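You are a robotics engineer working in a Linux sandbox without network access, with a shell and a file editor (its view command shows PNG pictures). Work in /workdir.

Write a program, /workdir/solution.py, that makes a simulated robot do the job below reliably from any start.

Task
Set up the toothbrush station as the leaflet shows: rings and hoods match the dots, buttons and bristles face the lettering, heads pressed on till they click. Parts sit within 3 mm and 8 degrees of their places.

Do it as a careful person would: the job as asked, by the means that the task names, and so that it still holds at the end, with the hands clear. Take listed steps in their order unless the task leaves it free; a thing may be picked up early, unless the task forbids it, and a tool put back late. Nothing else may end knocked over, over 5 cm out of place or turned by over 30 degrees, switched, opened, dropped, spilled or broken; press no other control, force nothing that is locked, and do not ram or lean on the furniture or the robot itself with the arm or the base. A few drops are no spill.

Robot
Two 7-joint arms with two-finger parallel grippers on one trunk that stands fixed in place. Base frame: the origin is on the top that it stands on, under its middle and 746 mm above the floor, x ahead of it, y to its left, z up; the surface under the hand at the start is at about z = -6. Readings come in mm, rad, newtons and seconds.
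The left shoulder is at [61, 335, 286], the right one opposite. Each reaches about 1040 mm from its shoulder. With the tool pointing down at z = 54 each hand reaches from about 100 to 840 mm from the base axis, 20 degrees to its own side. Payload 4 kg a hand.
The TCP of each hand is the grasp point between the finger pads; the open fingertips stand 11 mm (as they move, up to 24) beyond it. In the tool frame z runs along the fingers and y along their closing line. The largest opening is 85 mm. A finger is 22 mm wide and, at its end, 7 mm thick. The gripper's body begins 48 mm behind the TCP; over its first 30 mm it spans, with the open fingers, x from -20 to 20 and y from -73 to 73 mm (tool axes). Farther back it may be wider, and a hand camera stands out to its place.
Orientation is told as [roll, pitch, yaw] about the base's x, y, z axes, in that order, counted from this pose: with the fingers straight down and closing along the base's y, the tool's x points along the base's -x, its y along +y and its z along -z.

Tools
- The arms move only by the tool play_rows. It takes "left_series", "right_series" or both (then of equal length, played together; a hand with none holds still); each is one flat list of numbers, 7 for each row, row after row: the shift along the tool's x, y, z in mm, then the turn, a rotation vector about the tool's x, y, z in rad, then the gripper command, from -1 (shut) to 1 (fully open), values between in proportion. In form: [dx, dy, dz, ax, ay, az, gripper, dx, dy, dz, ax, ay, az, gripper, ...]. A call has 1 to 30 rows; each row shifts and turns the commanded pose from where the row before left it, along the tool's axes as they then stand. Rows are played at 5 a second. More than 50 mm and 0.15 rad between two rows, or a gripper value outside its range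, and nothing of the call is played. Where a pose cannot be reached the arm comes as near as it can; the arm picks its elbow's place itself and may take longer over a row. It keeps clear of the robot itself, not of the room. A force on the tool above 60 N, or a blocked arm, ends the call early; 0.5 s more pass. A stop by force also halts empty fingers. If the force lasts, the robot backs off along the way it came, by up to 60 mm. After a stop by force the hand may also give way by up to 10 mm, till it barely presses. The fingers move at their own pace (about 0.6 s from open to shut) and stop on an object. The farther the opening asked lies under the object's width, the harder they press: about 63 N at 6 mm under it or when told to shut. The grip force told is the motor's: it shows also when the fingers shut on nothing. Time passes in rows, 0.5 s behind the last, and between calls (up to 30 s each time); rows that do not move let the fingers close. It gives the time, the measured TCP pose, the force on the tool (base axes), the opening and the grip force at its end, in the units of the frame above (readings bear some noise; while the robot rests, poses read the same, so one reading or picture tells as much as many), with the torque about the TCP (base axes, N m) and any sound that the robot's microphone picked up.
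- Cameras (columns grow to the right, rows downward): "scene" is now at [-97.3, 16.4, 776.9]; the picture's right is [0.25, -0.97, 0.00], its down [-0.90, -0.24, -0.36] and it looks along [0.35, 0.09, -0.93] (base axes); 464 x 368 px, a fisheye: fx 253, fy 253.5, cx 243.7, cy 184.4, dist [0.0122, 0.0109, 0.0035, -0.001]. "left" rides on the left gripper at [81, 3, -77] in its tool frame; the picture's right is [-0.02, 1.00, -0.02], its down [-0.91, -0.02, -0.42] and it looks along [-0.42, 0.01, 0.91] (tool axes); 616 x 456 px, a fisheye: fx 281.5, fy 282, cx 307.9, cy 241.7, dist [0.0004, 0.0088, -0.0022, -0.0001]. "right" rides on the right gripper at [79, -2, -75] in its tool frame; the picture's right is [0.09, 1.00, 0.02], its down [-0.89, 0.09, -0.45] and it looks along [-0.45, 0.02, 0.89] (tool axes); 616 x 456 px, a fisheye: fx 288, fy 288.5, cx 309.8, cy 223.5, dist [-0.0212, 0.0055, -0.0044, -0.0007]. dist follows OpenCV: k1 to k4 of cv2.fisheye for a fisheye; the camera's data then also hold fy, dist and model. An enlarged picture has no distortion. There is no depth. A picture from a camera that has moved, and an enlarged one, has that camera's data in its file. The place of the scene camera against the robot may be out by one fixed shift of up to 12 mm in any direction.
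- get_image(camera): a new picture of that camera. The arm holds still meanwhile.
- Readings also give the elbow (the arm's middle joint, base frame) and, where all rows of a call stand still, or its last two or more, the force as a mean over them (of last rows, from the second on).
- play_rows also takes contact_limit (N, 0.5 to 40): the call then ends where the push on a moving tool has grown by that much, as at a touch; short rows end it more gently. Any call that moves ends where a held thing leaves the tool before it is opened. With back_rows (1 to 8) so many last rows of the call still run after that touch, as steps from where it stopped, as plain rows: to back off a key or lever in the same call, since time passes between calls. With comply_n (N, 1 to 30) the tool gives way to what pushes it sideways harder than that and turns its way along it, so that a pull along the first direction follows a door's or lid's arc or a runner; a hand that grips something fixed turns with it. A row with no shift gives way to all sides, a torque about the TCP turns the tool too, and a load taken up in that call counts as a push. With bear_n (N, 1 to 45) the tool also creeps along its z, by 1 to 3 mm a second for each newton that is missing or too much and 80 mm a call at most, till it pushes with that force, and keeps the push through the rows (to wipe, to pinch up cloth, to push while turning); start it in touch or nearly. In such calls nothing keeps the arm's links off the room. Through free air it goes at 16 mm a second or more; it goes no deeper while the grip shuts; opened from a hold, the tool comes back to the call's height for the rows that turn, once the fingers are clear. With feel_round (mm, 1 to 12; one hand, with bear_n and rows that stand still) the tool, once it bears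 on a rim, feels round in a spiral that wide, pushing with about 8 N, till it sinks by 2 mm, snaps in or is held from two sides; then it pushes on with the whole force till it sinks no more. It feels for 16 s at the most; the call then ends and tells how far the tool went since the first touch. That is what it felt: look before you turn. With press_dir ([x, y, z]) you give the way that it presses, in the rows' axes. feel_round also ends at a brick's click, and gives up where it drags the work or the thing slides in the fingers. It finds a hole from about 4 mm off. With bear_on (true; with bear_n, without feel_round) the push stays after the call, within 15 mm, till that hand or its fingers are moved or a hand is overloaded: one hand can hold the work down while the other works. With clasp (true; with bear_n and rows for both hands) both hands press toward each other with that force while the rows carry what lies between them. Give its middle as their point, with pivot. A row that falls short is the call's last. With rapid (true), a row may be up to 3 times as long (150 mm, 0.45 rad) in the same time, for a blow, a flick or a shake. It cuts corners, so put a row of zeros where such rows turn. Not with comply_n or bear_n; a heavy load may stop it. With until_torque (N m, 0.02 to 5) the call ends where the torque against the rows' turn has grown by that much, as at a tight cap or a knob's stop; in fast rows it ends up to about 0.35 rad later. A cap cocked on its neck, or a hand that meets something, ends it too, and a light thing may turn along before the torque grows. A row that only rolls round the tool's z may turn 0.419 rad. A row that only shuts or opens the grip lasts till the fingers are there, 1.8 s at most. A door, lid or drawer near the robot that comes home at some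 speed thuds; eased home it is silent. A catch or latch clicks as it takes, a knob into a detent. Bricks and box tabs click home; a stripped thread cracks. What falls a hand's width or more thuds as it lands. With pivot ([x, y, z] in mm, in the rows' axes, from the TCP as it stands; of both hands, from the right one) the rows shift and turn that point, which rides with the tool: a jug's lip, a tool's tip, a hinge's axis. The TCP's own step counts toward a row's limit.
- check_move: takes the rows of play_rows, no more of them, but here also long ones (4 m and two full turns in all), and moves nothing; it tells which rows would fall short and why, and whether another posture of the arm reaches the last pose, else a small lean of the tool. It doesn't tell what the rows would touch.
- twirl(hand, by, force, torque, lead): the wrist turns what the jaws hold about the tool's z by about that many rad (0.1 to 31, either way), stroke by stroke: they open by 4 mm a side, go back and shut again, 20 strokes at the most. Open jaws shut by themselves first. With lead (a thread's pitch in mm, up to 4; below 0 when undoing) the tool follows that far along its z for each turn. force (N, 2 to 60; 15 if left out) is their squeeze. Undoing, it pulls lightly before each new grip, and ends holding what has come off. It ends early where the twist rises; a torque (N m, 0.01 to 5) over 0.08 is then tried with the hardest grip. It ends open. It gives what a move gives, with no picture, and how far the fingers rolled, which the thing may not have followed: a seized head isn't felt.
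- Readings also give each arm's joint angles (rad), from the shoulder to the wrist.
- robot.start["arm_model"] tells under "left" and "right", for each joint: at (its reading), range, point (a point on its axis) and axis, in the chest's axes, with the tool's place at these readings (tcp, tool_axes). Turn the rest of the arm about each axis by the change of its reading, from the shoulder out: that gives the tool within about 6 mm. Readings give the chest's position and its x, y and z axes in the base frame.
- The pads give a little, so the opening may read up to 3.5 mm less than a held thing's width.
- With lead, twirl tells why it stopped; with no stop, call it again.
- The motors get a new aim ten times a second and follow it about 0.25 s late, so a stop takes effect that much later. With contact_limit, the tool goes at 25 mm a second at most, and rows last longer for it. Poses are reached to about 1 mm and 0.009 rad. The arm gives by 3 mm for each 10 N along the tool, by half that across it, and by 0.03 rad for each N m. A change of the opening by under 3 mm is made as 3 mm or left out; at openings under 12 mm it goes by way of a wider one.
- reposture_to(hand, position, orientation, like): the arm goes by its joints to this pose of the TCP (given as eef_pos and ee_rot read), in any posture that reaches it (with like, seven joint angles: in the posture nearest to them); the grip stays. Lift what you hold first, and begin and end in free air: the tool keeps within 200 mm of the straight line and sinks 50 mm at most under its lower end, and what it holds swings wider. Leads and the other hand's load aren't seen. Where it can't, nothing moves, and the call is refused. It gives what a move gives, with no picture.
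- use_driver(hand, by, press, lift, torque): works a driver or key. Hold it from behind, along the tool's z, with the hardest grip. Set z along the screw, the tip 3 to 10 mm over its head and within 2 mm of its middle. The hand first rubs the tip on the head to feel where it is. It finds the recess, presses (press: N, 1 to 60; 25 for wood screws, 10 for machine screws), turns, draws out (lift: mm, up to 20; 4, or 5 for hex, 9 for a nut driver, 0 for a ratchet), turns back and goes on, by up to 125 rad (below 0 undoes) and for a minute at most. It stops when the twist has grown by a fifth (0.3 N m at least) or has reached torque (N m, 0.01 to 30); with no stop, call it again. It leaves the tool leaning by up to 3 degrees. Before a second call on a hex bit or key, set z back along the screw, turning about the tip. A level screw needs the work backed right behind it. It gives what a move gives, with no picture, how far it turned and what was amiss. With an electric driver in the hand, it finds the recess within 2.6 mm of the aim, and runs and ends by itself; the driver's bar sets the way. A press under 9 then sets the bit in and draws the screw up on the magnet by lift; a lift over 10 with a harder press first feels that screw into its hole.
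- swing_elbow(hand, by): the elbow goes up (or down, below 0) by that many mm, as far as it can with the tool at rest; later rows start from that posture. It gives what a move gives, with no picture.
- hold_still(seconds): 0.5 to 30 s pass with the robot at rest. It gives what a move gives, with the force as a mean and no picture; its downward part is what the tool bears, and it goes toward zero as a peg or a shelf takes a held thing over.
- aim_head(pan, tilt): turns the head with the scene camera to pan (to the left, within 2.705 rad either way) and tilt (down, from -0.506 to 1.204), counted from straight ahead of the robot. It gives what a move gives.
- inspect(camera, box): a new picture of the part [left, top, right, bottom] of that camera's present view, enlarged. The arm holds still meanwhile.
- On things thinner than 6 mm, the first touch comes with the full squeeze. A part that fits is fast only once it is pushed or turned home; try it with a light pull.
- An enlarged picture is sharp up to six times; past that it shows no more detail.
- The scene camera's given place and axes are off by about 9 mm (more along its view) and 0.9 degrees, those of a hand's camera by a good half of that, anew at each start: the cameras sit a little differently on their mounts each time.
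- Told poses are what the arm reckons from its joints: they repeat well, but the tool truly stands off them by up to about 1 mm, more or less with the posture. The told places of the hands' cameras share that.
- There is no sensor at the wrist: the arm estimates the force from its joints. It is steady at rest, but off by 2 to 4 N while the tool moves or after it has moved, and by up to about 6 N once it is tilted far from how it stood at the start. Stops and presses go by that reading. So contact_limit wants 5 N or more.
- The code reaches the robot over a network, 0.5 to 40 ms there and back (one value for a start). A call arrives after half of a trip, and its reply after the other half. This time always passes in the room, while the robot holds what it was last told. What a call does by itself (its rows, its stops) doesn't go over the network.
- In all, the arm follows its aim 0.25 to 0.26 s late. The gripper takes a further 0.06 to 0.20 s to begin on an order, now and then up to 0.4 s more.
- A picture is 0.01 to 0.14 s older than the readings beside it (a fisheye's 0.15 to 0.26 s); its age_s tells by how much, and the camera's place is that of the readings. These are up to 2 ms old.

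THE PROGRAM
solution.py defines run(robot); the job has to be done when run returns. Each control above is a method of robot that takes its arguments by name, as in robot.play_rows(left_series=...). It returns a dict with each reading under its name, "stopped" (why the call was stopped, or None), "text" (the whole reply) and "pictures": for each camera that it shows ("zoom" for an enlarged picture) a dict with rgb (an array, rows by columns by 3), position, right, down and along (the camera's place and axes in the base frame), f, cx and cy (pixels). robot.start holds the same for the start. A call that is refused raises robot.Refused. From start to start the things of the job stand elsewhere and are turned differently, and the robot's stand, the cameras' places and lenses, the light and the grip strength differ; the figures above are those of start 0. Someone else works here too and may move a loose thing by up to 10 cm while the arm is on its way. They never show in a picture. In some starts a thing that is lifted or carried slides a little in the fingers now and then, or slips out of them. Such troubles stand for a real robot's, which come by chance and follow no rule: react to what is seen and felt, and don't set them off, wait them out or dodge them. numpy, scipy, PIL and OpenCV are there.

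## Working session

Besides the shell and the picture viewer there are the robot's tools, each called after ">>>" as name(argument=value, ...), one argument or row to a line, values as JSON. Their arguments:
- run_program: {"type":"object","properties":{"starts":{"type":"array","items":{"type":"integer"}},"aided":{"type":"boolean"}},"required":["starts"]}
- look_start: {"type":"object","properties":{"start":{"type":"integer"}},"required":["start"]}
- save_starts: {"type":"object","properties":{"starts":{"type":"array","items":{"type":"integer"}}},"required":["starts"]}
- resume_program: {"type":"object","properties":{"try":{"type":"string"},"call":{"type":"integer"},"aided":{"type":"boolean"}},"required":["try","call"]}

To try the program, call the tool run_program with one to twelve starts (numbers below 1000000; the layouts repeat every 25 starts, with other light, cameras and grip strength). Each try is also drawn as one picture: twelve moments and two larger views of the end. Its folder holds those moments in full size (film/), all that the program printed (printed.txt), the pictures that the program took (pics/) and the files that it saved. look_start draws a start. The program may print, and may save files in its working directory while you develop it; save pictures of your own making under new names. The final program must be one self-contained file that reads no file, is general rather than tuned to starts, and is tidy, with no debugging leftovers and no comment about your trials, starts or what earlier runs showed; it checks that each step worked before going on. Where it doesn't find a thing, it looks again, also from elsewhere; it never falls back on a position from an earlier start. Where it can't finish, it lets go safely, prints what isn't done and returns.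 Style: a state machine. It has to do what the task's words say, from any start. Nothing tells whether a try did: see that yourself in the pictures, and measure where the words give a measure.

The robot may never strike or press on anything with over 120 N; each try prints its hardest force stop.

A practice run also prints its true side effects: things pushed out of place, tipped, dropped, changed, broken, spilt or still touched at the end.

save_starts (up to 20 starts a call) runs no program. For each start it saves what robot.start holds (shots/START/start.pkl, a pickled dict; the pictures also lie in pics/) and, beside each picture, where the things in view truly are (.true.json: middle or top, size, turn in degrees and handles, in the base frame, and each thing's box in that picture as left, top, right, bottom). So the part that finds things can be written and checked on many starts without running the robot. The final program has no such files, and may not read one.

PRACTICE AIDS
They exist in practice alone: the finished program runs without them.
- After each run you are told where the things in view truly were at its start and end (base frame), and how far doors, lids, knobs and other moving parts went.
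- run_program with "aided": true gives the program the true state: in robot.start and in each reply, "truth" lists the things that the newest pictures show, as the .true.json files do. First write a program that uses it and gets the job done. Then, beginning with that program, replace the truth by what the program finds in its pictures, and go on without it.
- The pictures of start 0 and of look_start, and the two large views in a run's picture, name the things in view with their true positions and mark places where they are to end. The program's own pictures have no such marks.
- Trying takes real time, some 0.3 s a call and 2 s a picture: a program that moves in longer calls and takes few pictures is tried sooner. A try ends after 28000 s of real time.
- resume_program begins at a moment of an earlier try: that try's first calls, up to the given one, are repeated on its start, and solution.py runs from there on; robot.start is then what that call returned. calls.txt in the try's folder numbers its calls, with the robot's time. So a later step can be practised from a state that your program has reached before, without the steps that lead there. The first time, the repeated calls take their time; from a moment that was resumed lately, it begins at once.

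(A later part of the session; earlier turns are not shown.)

View /workdir/pics/a.png

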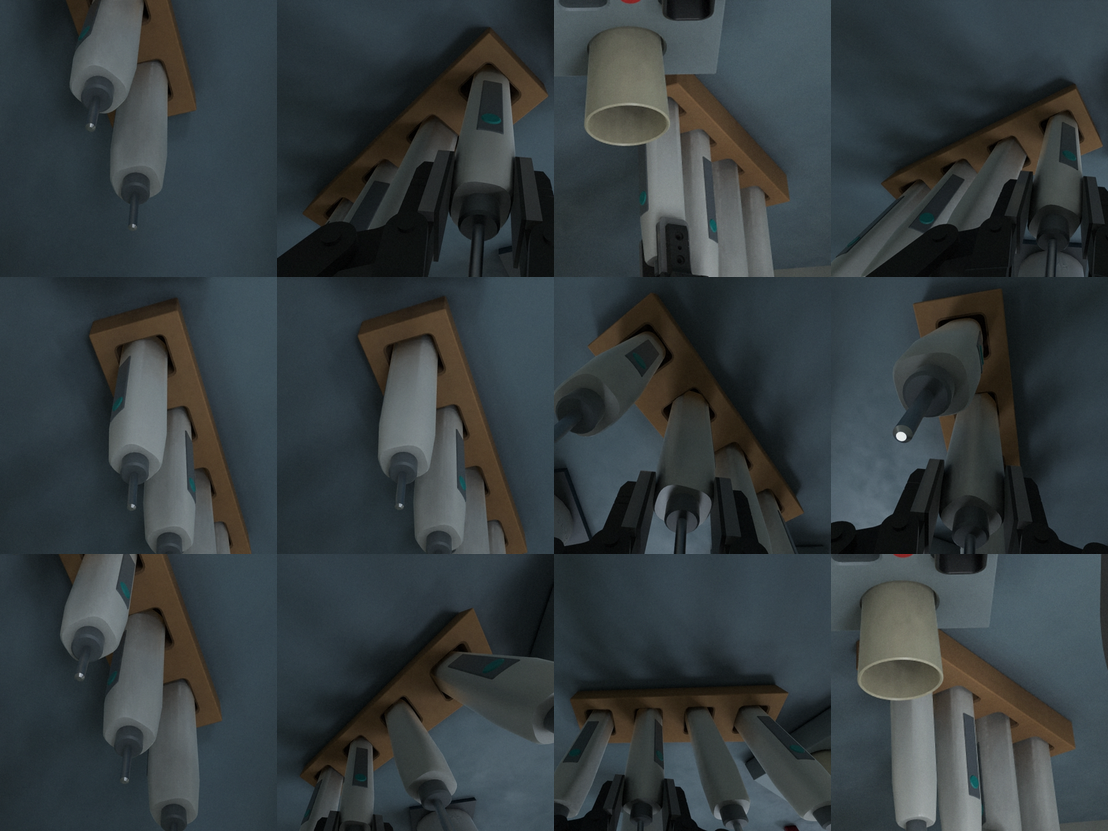

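```bash
cd /workdir && cat src/i_plan.py src/g_hand.py
```

```text
# ---------------------------------------------------------------- choosing a grasp

TILTS = (0.0, -0.25, 0.25, -0.5, 0.5, -0.65, 0.65, -0.8, 0.8, -2.35, 2.35)
SPARE_TILTS = tuple(side * tilt for tilt in (1.05, 1.3, QUARTER, 1.85, 2.1, 2.6, 2.9) for side in (-1, 1)) + (np.pi,)
# What is tried on the grasps, row after row, where a part is hard to get at (offsets, cants, pitches, skews).
VARIATIONS = (((-6, 6), [0], [0], [0]),
              ([0], (-0.2, 0.2, -0.35, 0.35), [0], [0]),
              ((-7, -2, 2, 7), [0], (-0.12, 0.12), [0]),
              ((-5, 5), [0], [0], (-0.3, 0.3, -0.6, 0.6)),
              ((-7, 7), (-0.15, 0.15, -0.3, 0.3), (0, 0.12), [0]),
              ((-5, 0, 5), (-0.25, 0.25), (-0.12, 0, 0.12), (-0.4, 0.4)))
ROOM_TO_LEAN = 170  # how near to a wall the wrist may lean

# The tool's azimuth in a part's frame (None: whichever is level), the width between the pads, the point between them.
# roll turns the grip about the part's x.
Grip = collections.namedtuple("Grip", "azimuth width point cost roll", defaults=[0])
GRIPS = {
    "timer": [Grip(0, 24, (0, 0, 65), 0)],
    "beaker": [Grip(0, 53.5, (0, 0, 66), 0)],
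    "ring": [Grip(0, 21.4, (0, 0, 4.4), 0)],
    "tray": [Grip(0, 31.6, (x, 0, 36), abs(x) / 10) for x in (0, -30, 30)],
    "hood": [Grip(0, 22.5, (0, 0, 17), 0), Grip(QUARTER, 19.3, (0, 0, 17), 0)],
    "handle": [Grip(quarters * QUARTER, (29, 26)[quarters % 2] - narrowing, (0, 0, z), cost + (1.5, 0)[quarters % 2])
               for z, narrowing, cost in ((105, 0, 0), (119, 0.8, 1.5), (129, 2.2, 3)) for quarters in range(4)],
    "head": [Grip(side * QUARTER, 11.5, (0, 0, 63), 0) for side in (-1, 1)],
}
# Grips that do for setting a part down elsewhere, though not for seating it.
SPARE_GRIPS = {
    "timer": [Grip(0, 24, (0, 0, 7), 1)] + [Grip(azimuth, 72, (0, 0, 36), 4, QUARTER) for azimuth in (0, np.pi)],
    "ring": [Grip(azimuth, 8.8, (0, 0, 4.4), 2, QUARTER) for azimuth in (0, np.pi)],
    "hood": [Grip(azimuth, 29, (0, 0, 14.5), 2, QUARTER) for azimuth in (0, np.pi)]
            + [Grip(azimuth, 29.5, (0, 0, 20), 5) for azimuth in (-0.7, 0.7)],
    "beaker": [Grip(0, 48, (0, 0, 16), 1)],
    "tray": [Grip(azimuth, width, (47, 0, 17), 1, roll) for azimuth in (0, np.pi) for width, roll in ((31, 0), (34, QUARTER))],
    "handle": [Grip(quarters * QUARTER, (29, 26)[quarters % 2], (0, 0, z), 2) for z in (25, 65) for quarters in range(4)],
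    "head": [Grip(azimuth, 15.5, (0, -4.6, 63), 3) for azimuth in (0, np.pi)]
            + [Grip(None, 11.8, (0, 0, 27), 6), Grip(None, 16, (0, 0, 9), 9)]
            + [Grip(azimuth, 77.3, (0, 0, 38.6), 12, QUARTER) for azimuth in (0, np.pi)],
}

# pose is the tool's in the part's frame.
Grasp = collections.namedtuple("Grasp", "cost pose width spare")
# spin turns the part's frame into the one that the grasp is counted from.
Hold = collections.namedtuple("Hold", "cost spin opening")
NO_HOLD = Hold(np.inf, None, None)


class Move(collections.namedtuple("Move", "cost arm part spin grasp goal width opening brace", defaults=[None])):
    """How a part gets to a goal pose. grasp is the tool's pose in the part's frame, turned by spin.

    brace is a Move by which the other hand holds something still meanwhile."""

    @property
    def pick(self):
        return self.part.pose @ self.spin @ self.grasp

    @property
    def clearance(self):
        """How far above the pick the open fingers are clear of the part."""
        return self.part.top + 8 - lowest_point(self.pick, self.opening)


def centred(held, grasp):
    """A part's pose in the tool's frame once the pads have squared it and brought it to their middle."""
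    planned = inverse(grasp)
    return shift((held - planned)[:3, 3] * (1, 0, 1)) @ planned


class Prism:
    """The upright block with rounded corners that holds some points and all below them.

    berth is the room to be left round it for being known only roughly."""

    def __init__(self, points, berth=0.0):
        flat = points[:, :2].astype(np.float32)
        centre, size, angle = cv2.minAreaRect(flat)
        spare = max(size[0] * size[1] - cv2.contourArea(cv2.convexHull(flat)), 0)
        self.centre = np.array(centre)
        self.axes = turn(Z * np.radians(angle))[:2, :2]
        self.corner = min(np.sqrt(spare / (4 - np.pi)), min(size) / 2)
        self.core = np.array(size) / 2 - self.corner
        self.top = points[:, 2].max()
        self.berth = berth
        self.bounds = [*(flat.min(0) - berth - 18).tolist(), *(points.max(0) + berth + (18, 18, 7)).tolist()]

    def beside(self, points):
        offsets = np.abs((points[..., :2] - self.centre) @ self.axes) - self.core
        return norm(np.maximum(offsets, 0)) + np.minimum(offsets.max(-1), 0) - self.corner - self.berth

    def gap(self, points):
        """The least room between the block and points; heights are known well and count double."""
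        above = 2 * (points[:, 2] - self.top) - self.berth
        low = above < 30
        return np.maximum(self.beside(points[low]), above[low]).min(initial=30.0)


def crowding(points, prisms):
    """The cost of coming so near to things; infinite at a touch."""
    (near, right, bottom), (far, left, _) = points.min(0).tolist(), points.max(0).tolist()
    cost = 0.0
    for prism in prisms:
        low_x, low_y, high_x, high_y, high_z = prism.bounds
        if low_x < far and low_y < left and near < high_x and right < high_y and bottom < high_z:
            gap = prism.gap(points)
            if gap < 1.5:
                return np.inf
            cost += (max(14 - gap, 0) / 7) ** 2
    return cost


def route(arm, goal, body, prisms, least, via=()):
    """Poses from above the tool to above a goal, just so high that body (tool frame) passes over all things."""
    poses = arm.arc(goal)
    if len(via):
        knots = np.vstack([arm.aim[:3, 3], via, goal[:3, 3]])[:, :2]
        ways = np.r_[0, np.cumsum(norm(np.diff(knots, axis=0)))]
        poses = arm.arc(goal, ways[-1] / 35)
        for pose, way in zip(poses, np.linspace(0, ways[-1], len(poses))):
            pose[:2, 3] = [np.interp(way, ways, column) for column in knots.T]
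    heights = []
    for pose in poses:
        points = apply(pose, body)
        rise = least - points[:, 2].min()
        for prism in prisms:
            rise = max(rise, prism.top + 22 - points[prism.beside(points) < 35, 2].min(initial=np.inf))
        while rise < 0 and arm.posture(shift(Z * rise) @ pose) is None:
            rise += 15
        heights.append(pose[2, 3] + rise)
    heights[0], heights[-1] = max(heights[0], arm.aim[2, 3]), max(heights[-1], goal[2, 3])
    steps = np.arange(len(poses))
    heights = (heights - 50 * np.abs(steps - steps[:, None])).max(1)
    return [at_height(pose, z) for pose, z in zip(poses, heights)]


def strain(arm, pose):
    """The cost of an arm's posture at a pose, to which it comes straight down; infinite out of reach."""
    overhead = None if arm.posture(pose) is None else arm.overhead(pose)
    if overhead is None:
        return np.inf
    above = [at_height(pose, min(pose[2, 3] + rise, 290)) for rise in (50, 110)]
    postures = [arm.posture(between) for between in (pose, *above, overhead)]
    if any(posture is None for posture in postures):
        return np.inf
    _, _, _, bend, twist, _, roll = np.array(postures).T
    tcp, wrist = pose[:3, 3], arm.wrist(pose) + arm.shoulder
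    if np.ptp(roll) > 2 or any(wall.beside(wrist) < min(ROOM_TO_LEAN, wall.beside(tcp) - 40) for wall in arm.walls):
        return np.inf
    lean = np.pi - lean_of(pose)
    return (np.interp(bend.max(), (2.3, 2.42, 2.5), (0, 0.5, 3)) + 2 * max(0.9 - bend.min(), 0) + 2 * max(np.abs(roll).max() - 2.2, 0)
            + max(np.abs(twist).max() - 1.0, 0) + norm(arm.wrist(pose)) / 500 + 0.2 * abs(roll[0])
            + 1.5 * lean + 0.5 * (lean > 0.1) + 20 * max(lean - 0.85, 0)
            + 6 * sum(not apart(pose, failed, 30, 0.4) for failed in arm.failed))


def grasps_of(part, spare):
    """The ways to hold a part that keep it clear of the palm; with spare also those that can't seat it."""
    skin = np.vstack([solid.skin(8) for solid in part.shape.solids])
    level = heading(part.pose[2, :3])
    found = []
    for grip in GRIPS[part.kind] + SPARE_GRIPS.get(part.kind, []) * spare:
        if grip.point[2] > 125 and lean_of(part.pose) > 0.6:
            continue  # a lying handle would slip out of a grip on its tapered end
        width = grip.width * part.scale
        azimuths = (level, level + np.pi) if grip.azimuth is None else (grip.azimuth,)
        for azimuth, tilt in itertools.product(azimuths, TILTS + SPARE_TILTS * spare):
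            pose = (shift(np.array(grip.point) * part.scale) @ turn(X * grip.roll) @ hand_pose((0, 0, 0), azimuth, tilt)
                    @ shift(Z * (11 - tip_reach(width))))
            if not PALM.holds(apply(inverse(pose), skin)).any():
                found.append(Grasp(grip.cost, pose, width, grip not in GRIPS[part.kind] or tilt not in TILTS))
    return found


def varied(grasp, part, offset, cant, pitch, skew):
    """A grasp shifted along the pads, tipped about their ends, and skewed about the vertical."""
    pose = grasp.pose @ shift((offset, 0, 11)) @ turn(X * cant + Y * pitch + part.pose[2, :3] @ grasp.pose[:3, :3] * skew)
    return Grasp(grasp.cost + 10 * abs(skew), pose @ shift(Z * -11), grasp.width + 8 * abs(cant) + 13 * abs(skew), True)


def overreach(pose, width, part):
    """How far the tool has to be raised from a pose so that the fingers, open or shut, stay above a part's foot."""
    return max(part.bottom + 2 - min(lowest_point(pose, width + room) for room in (0, 20)), 0)


def raised(grasp, part):
    """A grasp drawn up just so far that the fingers don't reach under the part."""
    return grasp._replace(pose=shift(part.pose[2, :3] * overreach(part.pose @ grasp.pose, grasp.width, part)) @ grasp.pose)


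@functools.lru_cache(None)
def spins(kind):
    return np.array([turn(Z * 2 * np.pi * index / SYMMETRY[kind]) for index in range(SYMMETRY[kind])])


def best_hold(arm, part, grasp, prisms):
    """How an arm can best shut or open its hand on a part with a grasp."""
    turns = spins(part.kind)
    poses = part.pose @ turns @ grasp.pose
    options = []
    for index in np.flatnonzero((np.abs(poses[:, 2, 1]) < 0.36) & (poses[:, 2, 2] < -0.55)):
        lack = overreach(poses[index], grasp.width, part)
        pose = shift(Z * lack) @ poses[index]
        if lack < 14:
            options.append((strain(arm, pose) + 15 * abs(pose[2, 1]), turns[index], pose))
    best = NO_HOLD
    for cost, spin, pose in sorted(options, key=lambda option: option[0]):
        if cost >= best.cost:
            break
        sight = np.linspace(part.middle, (pose @ arm.mount)[:3, 3] + Z * 20, 24)[3:]
        cost += min(crowding(sight, prisms), 30 / part.shape.radius)
        for room, extra in ((14, 0), (7, 0.7)):
            opening = round(min(grasp.width + room + 20 * abs(pose[2, 1]), FULL_OPENING))
            total = cost + extra + crowding(apply(pose, hand_skin(opening)), prisms)
            best = Hold(total, spin, opening) if total < best.cost else best
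    return best


def plan_move(part, goals, obstacles, stops=(), seating=True):
    """The first Move of the cheapest sequence that brings a part to one of the goals, or None.

    On its way the part may be set down at stops. obstacles holds the prisms for each arm."""
    poses = [*goals, *stops]
    spare = bool(stops) or not seating
    grasps = grasps_of(part, spare)
    variants = ([varied(grasp, part, *variation) for grasp in grasps for variation in itertools.product(*row)]
                for row in VARIATIONS if spare)
    for some in itertools.chain([grasps], variants):
        ways = [(arm, grasp, best_hold(arm, part, grasp, obstacles[arm])) for arm in obstacles for grasp in some]
        ways = [(arm, grasp, pick) for arm, grasp, pick in ways if pick.cost < np.inf]
        if ways:
            break
    else:
        return None
    ways += [(arm, grasp, NO_HOLD) for arm in obstacles for grasp in grasps
             if stops and not any(arm is way[0] and grasp is way[1] for way in ways)]
    holds = [[NO_HOLD if seating and grasp.spare and index < len(goals) else best_hold(arm, part.at(pose), grasp, obstacles[arm])
              for arm, grasp, _ in ways] for index, pose in enumerate(poses)]
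    costs = np.array([[hold.cost for hold in row] for row in holds])
    efforts = np.array([5 + grasp.cost for _, grasp, _ in ways])
    onward = np.where(np.arange(len(poses)) < len(goals), 0, np.inf)[:, None]
    for _ in range(3):
        onward = np.minimum(onward, (costs + efforts + (costs + onward).min(0)).min(1, keepdims=True))
    spots = np.array(poses)[:, None, :3, 3]
    way = norm(spots - part.middle) + seating * norm(spots - spots[0])
    totals = efforts + [pick.cost for *_, pick in ways] + way / 200 + costs + onward
    if totals.min() == np.inf:
        return None
    where, which = np.unravel_index(totals.argmin(), totals.shape)
    arm, grasp, pick = ways[which]
    goal = poses[where] @ holds[where][which].spin
    grasp = raised(raised(grasp, part.at(part.pose @ pick.spin)), part.at(goal))
    return Move(totals.min(), arm, part, pick.spin, grasp.pose, goal, grasp.width, pick.opening)


def rock(arm, foot, axis, cycles, twist=0.0, rise=0.0, swivel=0.0):
    """Rocks a held handle about an axis through its foot while turning it, raising it or swivelling it to and fro."""
    arm.move(*(shift(foot + Z * rise * share) @ turn(axis * 0.06 * np.sin(2 * np.pi * cycles * share))
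               @ turn(Z * (twist * share + swivel * np.sin(6 * np.pi * share))) @ shift(-foot) @ arm.aim
               for share in np.linspace(0, 1, 8 * cycles + 1)))


def untwist(handle, rack):
    """The turn that frees a handle, which jams in its socket unless it stands about square; 0 if it is free."""
    askew = wrap(yaw_of(handle.pose) - yaw_of(rack.pose), np.pi)
    askew, play = (askew, 0.25) if abs(askew) < 1 else (wrap(askew, QUARTER), 0.07)
    return -askew - 0.04 * np.sign(askew) if abs(askew) > play else 0.0
# ---------------------------------------------------------------- the hand's body

FULL_OPENING = 85.0


def hand_pose(position, azimuth, tilt=0.0):
    """The tool pointing down with its camera toward azimuth; a tilt above 0 lowers the camera."""
    return standing(position, azimuth) @ turn(Y * tilt) @ turn(X * np.pi)


def tip_reach(opening):
    """How far the fingertips stand beyond the TCP."""
    return np.sqrt(57.0 ** 2 - (opening / 2 - 6) ** 2) - 32.7


@functools.lru_cache(None)
def finger_solids(opening):
    inner, tip = opening / 2, tip_reach(opening)
    elbow = 69 - 7 * (opening / FULL_OPENING) ** 2
    solids = []
    for side in (-1, 1):
        def plate(half, *section):
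            return np.array([(x, side * y, z) for x in (-half, half) for y, z in section])

        pad = side * inner, side * (inner + 7.5)
        solids += [
            Solid("pad", corners((-11, 11), pad, (tip - 38, tip - 3.5)), corners((-7.5, 7.5), pad, [tip])),
            Solid("back", plate(8, (inner + 7, tip - 3), (inner + 14, tip - 6), (inner + 14, tip - 40),
                                (inner + 7, tip - 40))),
            Solid("knuckle", plate(13.5, (inner + 1, tip - 38), (inner + 14, tip - 37), (inner + 30, tip - 43),
                                   (inner + 33, tip - 52), (inner + 1, tip - 52))),
            Solid("link", plate(19.5, (inner + 19, tip - 51), (inner + 24, tip - 44), (inner + 32, tip - 47),
                                (elbow + 6, -88), (elbow - 6, -94))),
            Solid("link", plate(19.5, (inner + 1, tip - 40), (inner + 13, tip - 40), (inner + 14, tip - 48),
                                (20, -80), (7, -76)))]
    return solids


PALM = Solid("palm", corners((-19, 19), (-22, 22), [-49]), corners((-19, 19), (-42, 42), (-75, -100)))
BODY_SOLIDS = [
    PALM,
    lathe("wrist", (-92, 38), (-260, 40), (-330, 48)),
    Solid("plug", corners((-58, -33), (-18, 18), (-83, -122))),
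    Solid("camera", corners((62, 98), (-16, 16), (-76, -118))),
    Solid("visor", corners((30, 78), (-46, 46), (-133, -175)))]


@functools.lru_cache(None)
def hand_skin(opening):
    """Points all over the hand, in the tool's frame."""
    return np.vstack([solid.skin(8 if solid.paint == "link" else 4) for solid in finger_solids(opening)]
                     + [solid.skin(12) for solid in BODY_SOLIDS])


def lowest_point(pose, opening):
    return (hand_skin(round(opening)) @ pose[2, :3]).min() + pose[2, 3]
```

```bash
cd /workdir && sed -n 1,155p src/j_scene.py; ls runs/084_start337/*.pkl | grep job | tr '\n' ' '; cat dev/lib.py; cat dev/resume.py; grep -n "class Prism" -A36 src/*.py | cut -d- -f3-
```

```text
# ---------------------------------------------------------------- what is where

TOP_HALVES = (670, 450)
LEAFLET_STAIRS = (0, 4, 10, 19, 31, 46, 64, 86, 108, 130, 153)  # the steps that stand in for its slope
TRUNK = [lathe("foot", (-10, 50), (45, 50)), Solid("block", corners((-80, 50), (-35, 35), (45, 112))),
         Solid("mast", corners((-100, 25), (-25, 25), (112, 800)))]


class Scene:
    """The parts, and the props among which they stand: station, leaflet, board and rack."""

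    def __init__(self, station, shoulders):
        self.robot = TRUNK + [lathe("arm", (-300, 55), (55, 55)).moved(shift(shoulder)) for shoulder in shoulders]
        self.props = {"station": station}
        self.parts = []
        self.vacated = []  # the places where parts have been missed
        self.walls = []
        self.lay_top(station.pose @ shift(Y * 60))

    @property
    def station(self):
        return self.props["station"]

    @property
    def table(self):
        """The height of the table's top."""
        return self.station.pose[2, 3]

    def lay_top(self, pose):
        """Takes the table's top to lie at a pose, with the area to search on it and walls at its back and its left."""
        x, y = TOP_HALVES
        self.area = area_round(apply(pose, [X * x, X * -x, Y * y, Y * -y]), 0)
        self.top, *self.walls[:] = (Prism(apply(pose, corners(xs, ys, [800]))) for xs, ys in (
            ((-x, x), (-y, y)), ((-x, 2 * x), (y, 2 * y)), ((-x, -2 * x), (-2 * y, y))))

    def things(self, *but):
        return [thing for thing in (*self.props.values(), *self.parts) if thing not in but]

    def blockers(self, thing, *but):
        """The solids that may hide some of a thing."""
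        near = [other for other in self.things(thing, *but) if other.top > thing.bottom + 1
                and norm(other.middle - thing.middle) < 2 * other.shape.radius + thing.shape.radius + 60]
        return self.robot + [solid for other in near for solid in other.solids()]

    def prisms(self, *but):
        """The room that a hand has to keep out of."""
        prisms = [Prism(solid.points, 7) for solid in self.robot]
        for thing in self.things(*but):
            if thing.kind == "leaflet":
                prisms += [Prism(thing.point(corners((-212, 212), (front, 188), [4 + 1.73 * back])), min(front / 8, 6))
                           for front, back in zip(LEAFLET_STAIRS, LEAFLET_STAIRS[1:])]
            else:
                prisms += [Prism(solid.points) for solid in thing.solids()]
        return prisms

    def courses(self, start, goal):
        """Points to go by from a start to a goal: none, or such that lead along the station's front or back."""
        (start_x, *_), (goal_x, *_) = apply(inverse(self.station.pose), [start, goal])
        yield ()
        for y in (-110, 115):
            via = apply(self.station.pose, [(np.clip(start_x, -215, 215), y, 0), (goal_x, y, 0)])
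            yield from (via, via[1:])

    def risk(self, poses, body):
        """How bad a way is for a load: its length, with more weight where it is high or above an awkward place."""
        spots = np.array(poses)[:, :3, 3]
        posts = [Prism(solid.points) for solid in self.robot] + self.walls
        props = [Prism(self.props[kind].points()) for kind in self.props.keys() & {"station", "leaflet"}]
        room = np.min([post.beside(spots) - 40 for post in posts] + [prop.beside(spots) for prop in props], 0)
        weights = 0.1 + spots[:, 2] / 1000 + ramp(room, 50, 0)
        grazes = any(post.gap(apply(pose, body)) < 12 for pose in poses[1:-1] for post in posts)
        return norm(np.diff(spots, axis=0)) @ weights[1:] + 1000 * grazes

    def relief(self, points, *but):
        """The heights of what lies under points, wells and open vessels included."""
        heights = np.full(points.shape[:-1], self.table)
        for thing in self.things(*but):
            for prism in (Prism(solid.points, -1.5) for solid in thing.solids()):
                inside = prism.beside(points)
                tops = np.where(inside < 0, prism.top, self.table)
                if thing.kind in ("tray", "beaker") and lean_of(thing.pose) < 0.3:
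                    tops[inside < -1] = thing.bottom + 2
                for rim, _ in thing.shape.marks[-len(WELLS):] if thing.kind in ("station", "rack") else ():
                    tops[Prism(apply(thing.pose, rim), 1.5).beside(points) < 0] -= 21 * thing.scale
                heights = np.maximum(heights, tops)
        return heights

    def find_top(self, views):
        """The table's top is the rectangle of the commonest tint round the station."""
        step, area = 10.0, area_round(self.station.middle[None], 900)
        plane = grid(*(np.arange(low, high, step) for low, high in area.T), self.table)
        tints = np.array([(tone_of(sample(view.rgb, view.project(plane))) - view.camera.white)[..., :2] for view in views])
        shares = np.array([view.shows(plane) for view in views], np.float32)
        shares /= shares.sum(0) + 0.1
        near = norm(plane - self.station.middle) < 480
        counts, (edges, _) = np.histogramdd(tints[:, near].reshape(-1, 2), 200, [(-1, 1)] * 2, weights=shares[:, near].ravel())
        own = edges[list(np.unravel_index(cv2.GaussianBlur(counts, None, 4).argmax(), counts.shape))]
        votes = np.float32(sum(ramp(norm(tint - own), 0.14, 0.02) * share for tint, share in zip(tints, shares)))
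        turns = [standing(self.station.middle, yaw) @ shift(-self.station.middle)
                 for yaw in yaw_of(self.station.pose) + np.arange(-0.3, 0.3, 0.01)]
        scores = np.array([cv2.blur(sample(votes, (apply(turned, plane)[..., :2] - area[0]) / step),
                                    [round(2 * half / step) for half in TOP_HALVES]) for turned in turns])
        which, *cell = np.unravel_index((scores * (norm(plane - self.station.middle) < 130)).argmax(), scores.shape)
        self.lay_top(turns[which] @ shift(plane[tuple(cell)] - (X + Y) * step / 2))

    def find_leaflet(self, views):
        """The leaflet stands behind the station and faces about the same way."""
        model = spun(resting(Thing("leaflet", 1.0, np.eye(4)), -Z), yaw_of(self.station.pose) - 0.55)
        guesses = [model.at(shift(place) @ model.pose) for place in self.station.point(corners((-270, -90, 90, 270), (240, 400), [0]))]
        rough, standout = max((close_in(guess, best_views(guess, views, 12), period=1.3) for guess in guesses),
                              key=lambda found: found[1])
        if standout > 0.35:
            views = best_views(rough, views, 12)
            sizes = [rough.grown(share).at(rough.pose @ shift(X * share * end))
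                     for share in (0, -0.04, 0.04, -0.08, 0.08, -0.12, 0.12) for end in (-210, 210)]
            self.props["leaflet"] = max((fit(size, views, (5, 5, 0, 0, 0, 0.05), reach=6) for size in sizes),
                                        key=lambda leaflet: agreement(leaflet, views)[0])

    def find_board(self, views):
        """The board is the wooden rectangle of about its size."""
        step, size = 2.0, np.ptp(SHAPES["board"].points, axis=0)
        wood = (coverage("wood", views, self.area, step, [self.table + size[2]]) > 0.4).astype(np.uint8)
        for operation, cells in ((cv2.MORPH_OPEN, 3), (cv2.MORPH_CLOSE, 21), (cv2.MORPH_OPEN, 41)):
            wood = cv2.morphologyEx(wood, operation, cv2.getStructuringElement(cv2.MORPH_ELLIPSE, (cells, cells)))
        for border in cv2.findContours(wood, cv2.RETR_EXTERNAL, cv2.CHAIN_APPROX_NONE)[0]:
            centre, sides, angle = cv2.minAreaRect(border)
            scale = np.r_[max(sides) * step, min(sides) * step, size[2]] / size
            if np.abs(scale - 1).max() < 0.25:
                yaw = np.radians(angle) + QUARTER * (sides[0] < sides[1])
                self.props["board"] = Thing("board", scale, standing((*(self.area[0] + step * np.array(centre)), self.table), yaw))

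    def find_rack(self, handle, views):
        """Finds the rack round a handle that stands in it.

        If it has turned about that handle, so have the others; if it stands elsewhere, they have to be found anew."""
        foot, old = handle.pose[:3, 3], self.rack_of(handle)
        model = Thing("rack", self.station.scale, np.eye(4))
        sockets = [apply(inverse(old.pose), foot)] if old else model.point(RACK_SOCKETS[:2])
        yaws = yaw_of(old.pose) + np.arange(-1, 1, 0.05) if old else np.arange(0, 2 * np.pi, 0.05)
        guesses = [model.at(at_height(standing(foot, yaw) @ shift(-socket), self.table)) for socket in sockets for yaw in yaws]
        views = best_views(handle, views, 6, self.robot)
        standouts = np.array([contrast(guess, views, np.zeros((1, 3)), 4)[0] for guess in guesses])
        if standouts.max() > 0.25:
            rack = fit(guesses[standouts.argmax()], views, (2, 2, 0, 0, 0, 0.03), self.blockers(handle, old) + handle.solids())
            for part in [part for part in self.parts if part is not handle and self.rack_of(part)]:
                if old:
                    part.pose = rack.pose @ inverse(old.pose) @ part.pose
                else:
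                    self.parts.remove(part)
            self.props["rack"] = rack

    def floors(self, model, area):
        """Where a part may rest: (height, area, test of a place) for the table and the top of each prop."""
        tops = {kind: Prism(prop.points()) for kind, prop in self.props.items()}
        yield self.table, area, lambda place: all(top.beside(place) > -8 for top in tops.values())
runs/084_start337/job0127_APPROACH.pkl runs/084_start337/job0141_INSERT.pkl runs/084_start337/job0146_APPROACH.pkl runs/084_start337/job0162_INSERT.pkl runs/084_start337/job0167_APPROACH.pkl runs/084_start337/job0183_INSERT.pkl runs/084_start337/job0188_INSPECT.pkl runs/084_start337/job0201_APPROACH.pkl runs/084_start337/job0201_CHOOSE.pkl runs/084_start337/job0216_INSERT.pkl runs/084_start337/job0221_APPROACH.pkl runs/084_start337/job0234_INSERT.pkl runs/084_start337/job0239_INSPECT.pkl runs/084_start337/job0247_CHOOSE.pkl runs/084_start337/job0247_EXAMINE.pkl runs/084_start337/job0279_APPROACH.pkl runs/084_start337/job0330_APPROACH.pkl runs/084_start337/job0413_APPROACH.pkl runs/084_start337/job0471_APPROACH.pkl runs/084_start337/job0594_WRENCH.pkl runs/084_start337/job0646_APPROACH.pkl runs/084_start337/job0667_INSERT.pkl runs/084_start337/job0672_APPROACH.pkl runs/084_start337/job0692_INSERT.pkl runs/084_start337/job0697_APPROACH.pkl runs/084_start337/job0718_INSERT.pkl runs/084_start337/job0723_APPROACH.pkl runs/084_start337/job0743_INSERT.pkl import glob,pickle,sys,time
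import os; NORAW=os.environ.get("NORAW")
sys.path.insert(0,'/workdir/dev')
for _f in sorted(glob.glob('/workdir/src/*.py')): exec(compile(open(_f).read(),_f,'exec'))
from pk import montage
np.set_printoptions(precision=2,suppress=True,linewidth=200)
def raw(run):
    return [pickle.load(open(f,'rb')) for f in sorted(glob.glob(f'/workdir/runs/{run}/v*.pkl'))]
def survey(i):
    V=raw(f'007_start{i}')[:36]; cams={}
    for v in V:
        if 'dist' in v['cam']: cams.setdefault(v['hand'],Camera(v['hand'],v['cam']))
    views=[]
    for v in V:
        if 'dist' not in v['cam']:
            w=View(cams[v['hand']],v['cam']); w.tag=v['tag']; w.read=v['read']; views.append(w)
    truth={}
    for v in V:
        for t in v['truth']: truth[(t['name'],tuple(np.round(np.array(t['centre'])/6)))]=t
    T=[]
    for t in truth.values():
        if not any(u['name']==t['name'] and norm(np.array(u['centre'])-t['centre'])<4 for u in T): T.append(t)
    return cams,views,T
_C={}
def load(run,tags=None,nums=None):
    out=[]
    for f in sorted(glob.glob(f'/workdir/runs/{run}/v*.pkl')):
        n=int(f[-8:-4])
        if nums is not None and n not in nums: continue
        d=pickle.load(open(f,'rb'))
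        if tags is not None and not any(t in d['tag'] for t in tags): continue
        d['cam']['rgb']=cv2.imdecode(d['cam']['rgb'],1)
        c=Camera.__new__(Camera); c.name=d['hand']; c.correction=d['correction']; c.white=d['white']; c.bias=d.get('bias',np.zeros(3)); c.joint_errors=d.get('je',np.zeros(7))
        v=View(c,d['cam'],[s.moved(d['pose']) for s in (PALM,*finger_solids(round(d['opening'])))],d['pose'][:3,3],d.get('twists',np.zeros((7,6)))); v.raw=None if NORAW else d["cam"]["rgb"]; v.tag=d['tag']; v.number=n; v.truth=d['truth']; v.tool=d['pose']; v.opening=d['opening']; out.append(v)
    return out
def label(im,t):
    im=np.ascontiguousarray(im); cv2.putText(im,t,(5,24),0,0.8,(255,255,0),2); return im
def gain(im): return np.clip(im*(200/np.percentile(im,99)),0,255).astype(np.uint8)
def draw(v,things,blockers=(),crop=None,size=300,text=''):
    im=gain(v.raw); k=1; o=np.zeros(2)
    if crop is not None:
        u=v.project(crop); c=(u.min(0)+u.max(0))/2; h=np.ptp(u,axis=0).max()*0.6+6; k=size/(2*h); o=c-h
    else: k=size/im.shape[0]
    im=cv2.warpAffine(v.raw,np.array([[k,0,-o[0]*k],[0,k,-o[1]*k]]),(size,size),flags=cv2.INTER_LINEAR); im=gain(im)
    for t in things:
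        e=contour(t,v,blockers)
        for u,p in zip((v.project(e.points)-o)*k,e.painted): cv2.circle(im,tuple((u*8).round().astype(int).tolist()),6,(255,0,255) if p else(0,255,255),-1,cv2.LINE_AA,3)
    cv2.putText(im,text,(3,14),0,0.45,(255,255,0),1); return im
def tpose(t): return standing([t['centre'][0],t['centre'][1],t['foot_top_z'][0]],np.radians(t['yaw']))@shift((0,1.75*('head' in t['name']),0))
def tthing(t,s):
    w=t['name'].split(); return Thing(w[-1],s,tpose(t),w[0] if w[-1] in('ring','hood') else None)
def tri(obs):
    A=np.zeros((3,3)); b=np.zeros(3)
    for v,u in obs:
        d=unit(v.pose[:3,:3]@np.r_[(np.array(u)-v.centre)/v.focal,1]); M=np.eye(3)-np.outer(d,d); A+=M; b+=M@v.eye
    return np.linalg.solve(A,b)
def onz(v,u,z):
    d=v.pose[:3,:3]@np.r_[(np.array(u)-v.centre)/v.focal,1]; return v.eye+d*(z-v.eye[2])/d[2]
class _U(pickle.Unpickler):
    def persistent_load(s,n): return globals()[n]
Scene.vacated=[]
def job(run,n): return _U(open(glob.glob(f'/workdir/runs/{run}/job{n:04d}_*.pkl')[0],'rb')).load()
_job0=job
def job(run,n):
    j=_job0(run,n); fix_old(j); return j
def fix_old(j):
    if j.scene and not hasattr(j,'workers'):
        j.workers=j.arms; s=j.scene; s.walls=[]
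        c=s.top.centre if hasattr(s,'top') else None
        y=yaw_of(s.station.pose)
        s.lay_top(s.station.pose@shift(Y*60) if c is None else standing((*c,s.table),y+wrap(heading(s.top.axes[:,0])-y,QUARTER)))
        for a in j.arms: a.walls=s.walls
def run(robot):
    j=load_job(robot,RESUME); state=State[RESUME.split('_')[-1][:-4]]; n=0
    if state is State.APPROACH and REPLAN: state=State.CHOOSE; j.shifts[j.move.part]-=j.seat is None
    while state is not State.DONE:
        n+=state is State.CHOOSE
        if n>LIMIT: break
        try: state=getattr(j,state.name.lower())()
        except (Halted,robot.Refused):
            j.halts+=1; state=State.RECOVER if j.halts<MOST_HALTS else State.FINISH
src/i_plan.py:69:class Prism:
    """The upright block with rounded corners that holds some points and all below them.

    berth is the room to be left round it for being known only roughly."""

    def __init__(self, points, berth=0.0):
        flat = points[:, :2].astype(np.float32)
        centre, size, angle = cv2.minAreaRect(flat)
        spare = max(size[0] * size[1] - cv2.contourArea(cv2.convexHull(flat)), 0)
        self.centre = np.array(centre)
        self.axes = turn(Z * np.radians(angle))[:2, :2]
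        self.corner = min(np.sqrt(spare / (4 - np.pi)), min(size) / 2)
        self.core = np.array(size) / 2 - self.corner
        self.top = points[:, 2].max()
        self.berth = berth
        self.bounds = [*(flat.min(0) - berth - 18).tolist(), *(points.max(0) + berth + (18, 18, 7)).tolist()]

    def beside(self, points):
        offsets = np.abs((points[..., :2] - self.centre) @ self.axes) - self.core
        return norm(np.maximum(offsets, 0)) + np.minimum(offsets.max(-1), 0) - self.corner - self.berth

    def gap(self, points):
        """The least room between the block and points; heights are known well and count double."""
        above = 2 * (points[:, 2] - self.top) - self.berth
        low = above < 30
        return np.maximum(self.beside(points[low]), above[low]).min(initial=30.0)


def crowding(points, prisms):
    """The cost of coming so near to things; infinite at a touch."""
    (near, right, bottom), (far, left, _) = points.min(0).tolist(), points.max(0).tolist()
    cost = 0.0
    for prism in prisms:
        low_x, low_y, high_x, high_y, high_z = prism.bounds
        if low_x < far and low_y < left and near < high_x and right < high_y and bottom < high_z:
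            gap = prism.gap(points)
            if gap < 1.5:
```

```bash
cd /workdir; for d in runs/0[5-8]*_start*; do [ -f $d/log.txt ] || continue; s=${d##*start}; t=$(grep -c "^== .*TWIST" $d/log.txt); w=$(grep -c "^== .*WRENCH" $d/log.txt); [ $((t+w)) -gt 0 ] && echo "L$((s%25)) ${d#runs/} T$t W$w pk$(ls $d | grep -c '^job')"; done | sort -V | awk '{printf "%s %s %s %s %s; ", $1,$2,$3,$4,$5} END{print ""}' | sed 's/_start/:/g' | fold -w 220; sed -n 1,150p src/h_arm.py
```

```text
L0 059:100 T3 W0 pk69; L0 082:325 T3 W1 pk81; L1 059:101 T2 W1 pk76; L1 070:201 T1 W0 pk68; L1 081:326 T2 W1 pk66; L2 059:102 T2 W0 pk71; L2 071:202 T2 W1 pk64; L3 059:103 T7 W1 pk101; L3 082:328 T3 W0 pk65; L4 059:104 T
2 W0 pk64; L4 070:204 T2 W0 pk66; L4 082:329 T2 W0 pk62; L5 059:105 T3 W0 pk66; L5 071:205 T3 W0 pk84; L5 082:330 T3 W0 pk63; L6 063:106 T2 W1 pk63; L6 082:331 T2 W0 pk80; L7 063:107 T4 W0 pk78; L7 064:107 T2 W0 pk20; L7
 070:207 T3 W0 pk65; L8 063:108 T3 W0 pk76; L8 071:208 T3 W0 pk67; L8 082:333 T3 W0 pk71; L9 063:109 T2 W0 pk63; L10 063:110 T3 W0 pk62; L10 070:210 T3 W0 pk76; L10 082:335 T3 W0 pk71; L11 057:86 T3 W0 pk68; L11 067:111 
T3 W0 pk73; L11 071:211 T3 W0 pk66; L12 054:37 T6 W0 pk66; L12 056:37 T0 W1 pk1; L12 057:87 T3 W0 pk63; L12 084:337 T4 W1 pk28; L12 084:362 T4 W0 pk29; L12 084:387 T3 W0 pk28; L13 057:38 T2 W0 pk72; L13 070:213 T2 W0 pk7
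6; L13 079:313 T2 W0 pk101; L13 081:313 T2 W0 pk68; L14 063:114 T3 W0 pk73; L14 071:214 T4 W0 pk66; L15 066:115 T3 W0 pk61; L15 069:215 T3 W0 pk53; L15 070:215 T3 W0 pk83; L15 071:215 T4 W0 pk80; L15 072:215 T3 W0 pk66; 
L16 066:116 T4 W0 pk92; L16 072:216 T4 W0 pk64; L17 066:117 T4 W0 pk62; L17 072:217 T4 W0 pk70; L18 066:118 T3 W0 pk74; L18 067:143 T2 W0 pk62; L18 072:218 T3 W0 pk66; L19 066:119 T5 W1 pk69; L19 067:144 T3 W0 pk67; L19 
072:219 T3 W0 pk72; L19 081:319 T5 W0 pk76; L20 057:45 T3 W1 pk73; L20 067:120 T3 W0 pk67; L20 072:220 T3 W0 pk70; L20 081:320 T3 W0 pk65; L21 057:46 T4 W1 pk83; L21 067:121 T5 W2 pk76; L21 081:321 T4 W0 pk62; L22 066:12
2 T2 W0 pk100; L22 081:322 T3 W0 pk69; L23 054:48 T3 W0 pk120; L23 057:148 T3 W0 pk67; L24 067:124 T3 W0 pk63; L24 082:324 T3 W0 pk62; 
# ---------------------------------------------------------------- an arm

ROW_TIME = 0.2
TRAVEL_Z = 330.0
GIVE = 0.33  # mm for each newton along the tool
TOLD_ZERO = np.diag([-1.0, 1.0, -1.0])


class Halted(Exception):
    """A move ended before its goal."""


class Arm:
    """One arm with its hand camera. aim is the commanded pose of the tool, pose the measured one."""

    def __init__(self, robot, name):
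        self.robot = robot
        self.name = name
        model = robot.start["arm_model"][name]
        axes, points = np.array(model["axis"]), np.array(model["point"])
        self.shoulder = np.array(robot.start["chest position"]) + (*points[0, :2], points[1, 2])
        self.side = np.sign(self.shoulder[1])
        links = np.diff([points[1], points[3], points[5], model["tcp"]], axis=0)
        self.links = norm(links)
        self.senses = np.sign([axes[0, 2], 1, 1, 1, axes[4] @ links[1], 1, axes[6] @ links[2]])
        self.asked = FULL_OPENING
        self.clicks = 0
        self.failed = []  # the poses at which grips went wrong
        self.walls = []
        picture = robot.start["pictures"][name]
        self.camera = Camera(name, picture)
        self.read(robot.start)
        self.aim = self.pose
        self.mount = inverse(self.pose) @ told_pose(picture)

    def read(self, reply):
        self.pose = shift(reply[f"{self.name}_eef_pos"] + self.camera.bias)
        self.pose[:3, :3] = Rotation.from_euler("xyz", reply[f"{self.name}_ee_rot"]).as_matrix() @ TOLD_ZERO
        self.force = np.array(reply.get(f"{self.name}_mean force", reply[f"{self.name}_ft_force"]))
        self.opening = reply[f"{self.name}_opening"]
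        self.squeeze = reply[f"{self.name}_gripper_force"]
        self.joints = np.array(reply[f"{self.name}_joint angles"]) * self.senses
        self.text = reply["text"]
        self.clicks += any(sound in self.text.partition("heard:")[2] for sound in ("snap", "click"))

    def wrist(self, pose):
        """Where the wrist is at a pose of the tool, seen from the shoulder."""
        return pose[:3, 3] - pose[:3, 2] * self.links[2] - self.shoulder

    def posture(self, pose, strict=True):
        """The joint angles that reach a pose with the elbow straight up; if strict, None near a limit or a wall."""
        wrist = self.wrist(pose)
        upper, fore, _ = self.links
        span, pan = np.clip(norm(wrist), upper - fore + 1, upper + fore - 1), heading(wrist)
        lift = np.arccos(unit(wrist)[2]) - np.arccos((upper ** 2 + span ** 2 - fore ** 2) / (2 * upper * span))
        bend = np.arccos((span ** 2 - upper ** 2 - fore ** 2) / (2 * upper * fore))
        rest = inverse(turn(Z * pan) @ turn(Y * (lift + bend))) @ pose @ turn(Z * np.pi)
        twist, nod, roll = heading(rest[:, 2]), lean_of(rest), np.arctan2(rest[2, 1], -rest[2, 0])
        elbow = self.shoulder[:2] + upper * np.sin(lift) * unit(wrist[:2])
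        at_mast = self.side * wrist[1] < -275 and abs(pan) > 1.42 or norm(elbow - (-100, 0)) < 90
        widest = min(max(pan, -QUARTER), QUARTER)  # where the elbow stands out most on its way round
        outmost = self.shoulder[:2] + upper * np.sin(lift) * np.array([np.cos(widest), np.sin(widest)])
        within = (norm(wrist[:2]) > 90 and not at_mast and abs(pan) < 2.6 and 0.35 < bend < 2.49 and abs(twist) < 2.2
                  and 0.15 < nod < 1.95 and abs(roll) < 2.95 and all(wall.beside(outmost) > 50 for wall in self.walls))
        return np.array([pan, lift, 0.0, bend, twist, nod, roll]) if within or not strict else None

    def reached(self, posture):
        """The tool's pose at these joint angles."""
        pan, lift, swivel, bend, twist, nod, roll = posture
        upper, fore, tool = (Z * length for length in self.links)
        return (standing(self.shoulder, pan) @ turn(Y * lift) @ standing(upper, swivel) @ turn(Y * bend)
                @ standing(fore, twist) @ turn(Y * nod) @ standing(tool, roll + np.pi))

    def twists(self):
        """How the tool, as it stands, shifts and turns for each rad of each joint."""
        here, step = self.reached(self.joints), 1e-4
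        nudged = [self.reached(self.joints + nudge) for nudge in step * np.eye(7)]
        return np.array([(*(pose - here)[:3, 3], *rotvec(pose @ inverse(here))) for pose in nudged]) / step

    def overhead(self, pose):
        """The pose at travel height above this one, leaning less if the wrist needs that; None out of reach."""
        pose = at_height(pose, TRAVEL_Z)
        for share in (0, 0.15, 0.3):
            option = pose @ turn(np.cross(pose[2, :3], Z) * share)
            if self.posture(option) is not None:
                return option
        return None

    def arc(self, goal, least=0):
        """Poses at travel height, from above the tool to above a goal, that keep every joint in its range."""
        start, goal = (at_height(pose, TRAVEL_Z) if self.overhead(pose) is None else self.overhead(pose)
                       for pose in (self.aim, goal))
        first, last = self.posture(start, strict=False), self.posture(goal, strict=False)
        change = last - first
        way = abs(change[0]) * max(norm(self.wrist(pose)[:2]) for pose in (start, goal))
        angle = max(abs(change[6] - change[0]), abs(change[4]))
        count = max(least, way / 40, norm((goal - start)[:3, 3]) / 35, angle / 0.12)
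        return [at_height(self.reached(posture), TRAVEL_Z) for posture in np.linspace(first, last, int(count) + 2)]

    def rows(self, poses, speed, turn_speed):
        """Rows that lead from the commanded pose through poses in straight lines."""
        rows, last = [], self.aim
        for pose in poses:
            way, twist = pose[:3, 3] - last[:3, 3], rotvec(inverse(last) @ pose)
            count = int(max(norm(way) / speed, norm(twist) / turn_speed) / ROW_TIME + 0.999)
            for index in range(count):
                axes = (last @ turn(twist * index / count))[:3, :3]
                rows.append([*(way @ axes / count), *(twist / count)])
            last = pose
        return rows

    def series(self, rows):
        command = np.clip(2 * self.asked / FULL_OPENING - 1, -1, 1)
        return {f"{self.name}_series": [float(value) for row in rows for value in (*row, command)]}

    def play(self, rows, goal, **options):
        """Plays rows that end at goal. Returns whether the tool got there."""
        for first in range(0, len(rows), 30):
            reply = self.robot.play_rows(**self.series(rows[first:first + 30]), **options)
            self.read(reply)
            if reply["stopped"] or "out of reach" in self.text:
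                self.aim = self.pose
                return False
        arrived = norm((goal - self.pose)[:3, 3]) < 30 + norm(self.force)
        self.aim = goal if arrived else self.pose
        return arrived

    def move(self, *poses, speed=240.0, turn_speed=0.73, settle=0):
        if not self.play(self.rows(poses, speed, turn_speed) + [np.zeros(6)] * settle, poses[-1]):
            raise Halted(self.text)

    def back_off(self):
        """Takes the hand away from the mast or the arm's own column, and brings the elbow up again."""
        away = min(((self.aim[:3, 3] - post) * (1, 1, 0) for post in (self.shoulder, X * -40)), key=norm)
        goal = shift(20 * (unit(away) + Z)) @ self.aim
        self.play(self.rows([goal], 150, 0.3), goal)
        self.raise_elbow()

    def raise_elbow(self):
        with contextlib.suppress(self.robot.Refused):
            self.read(self.robot.swing_elbow(hand=self.name, by=200))

    def feel(self, pose):
        """Goes straight down toward a pose. Returns whether it was stopped on the way, as by a touch."""
        if self.play(self.rows([pose], 25, 0.3), pose, contact_limit=8):
            return False
        self.aim = at_height(pose, self.pose[2, 3])
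        return True

    def bear(self, force):
```

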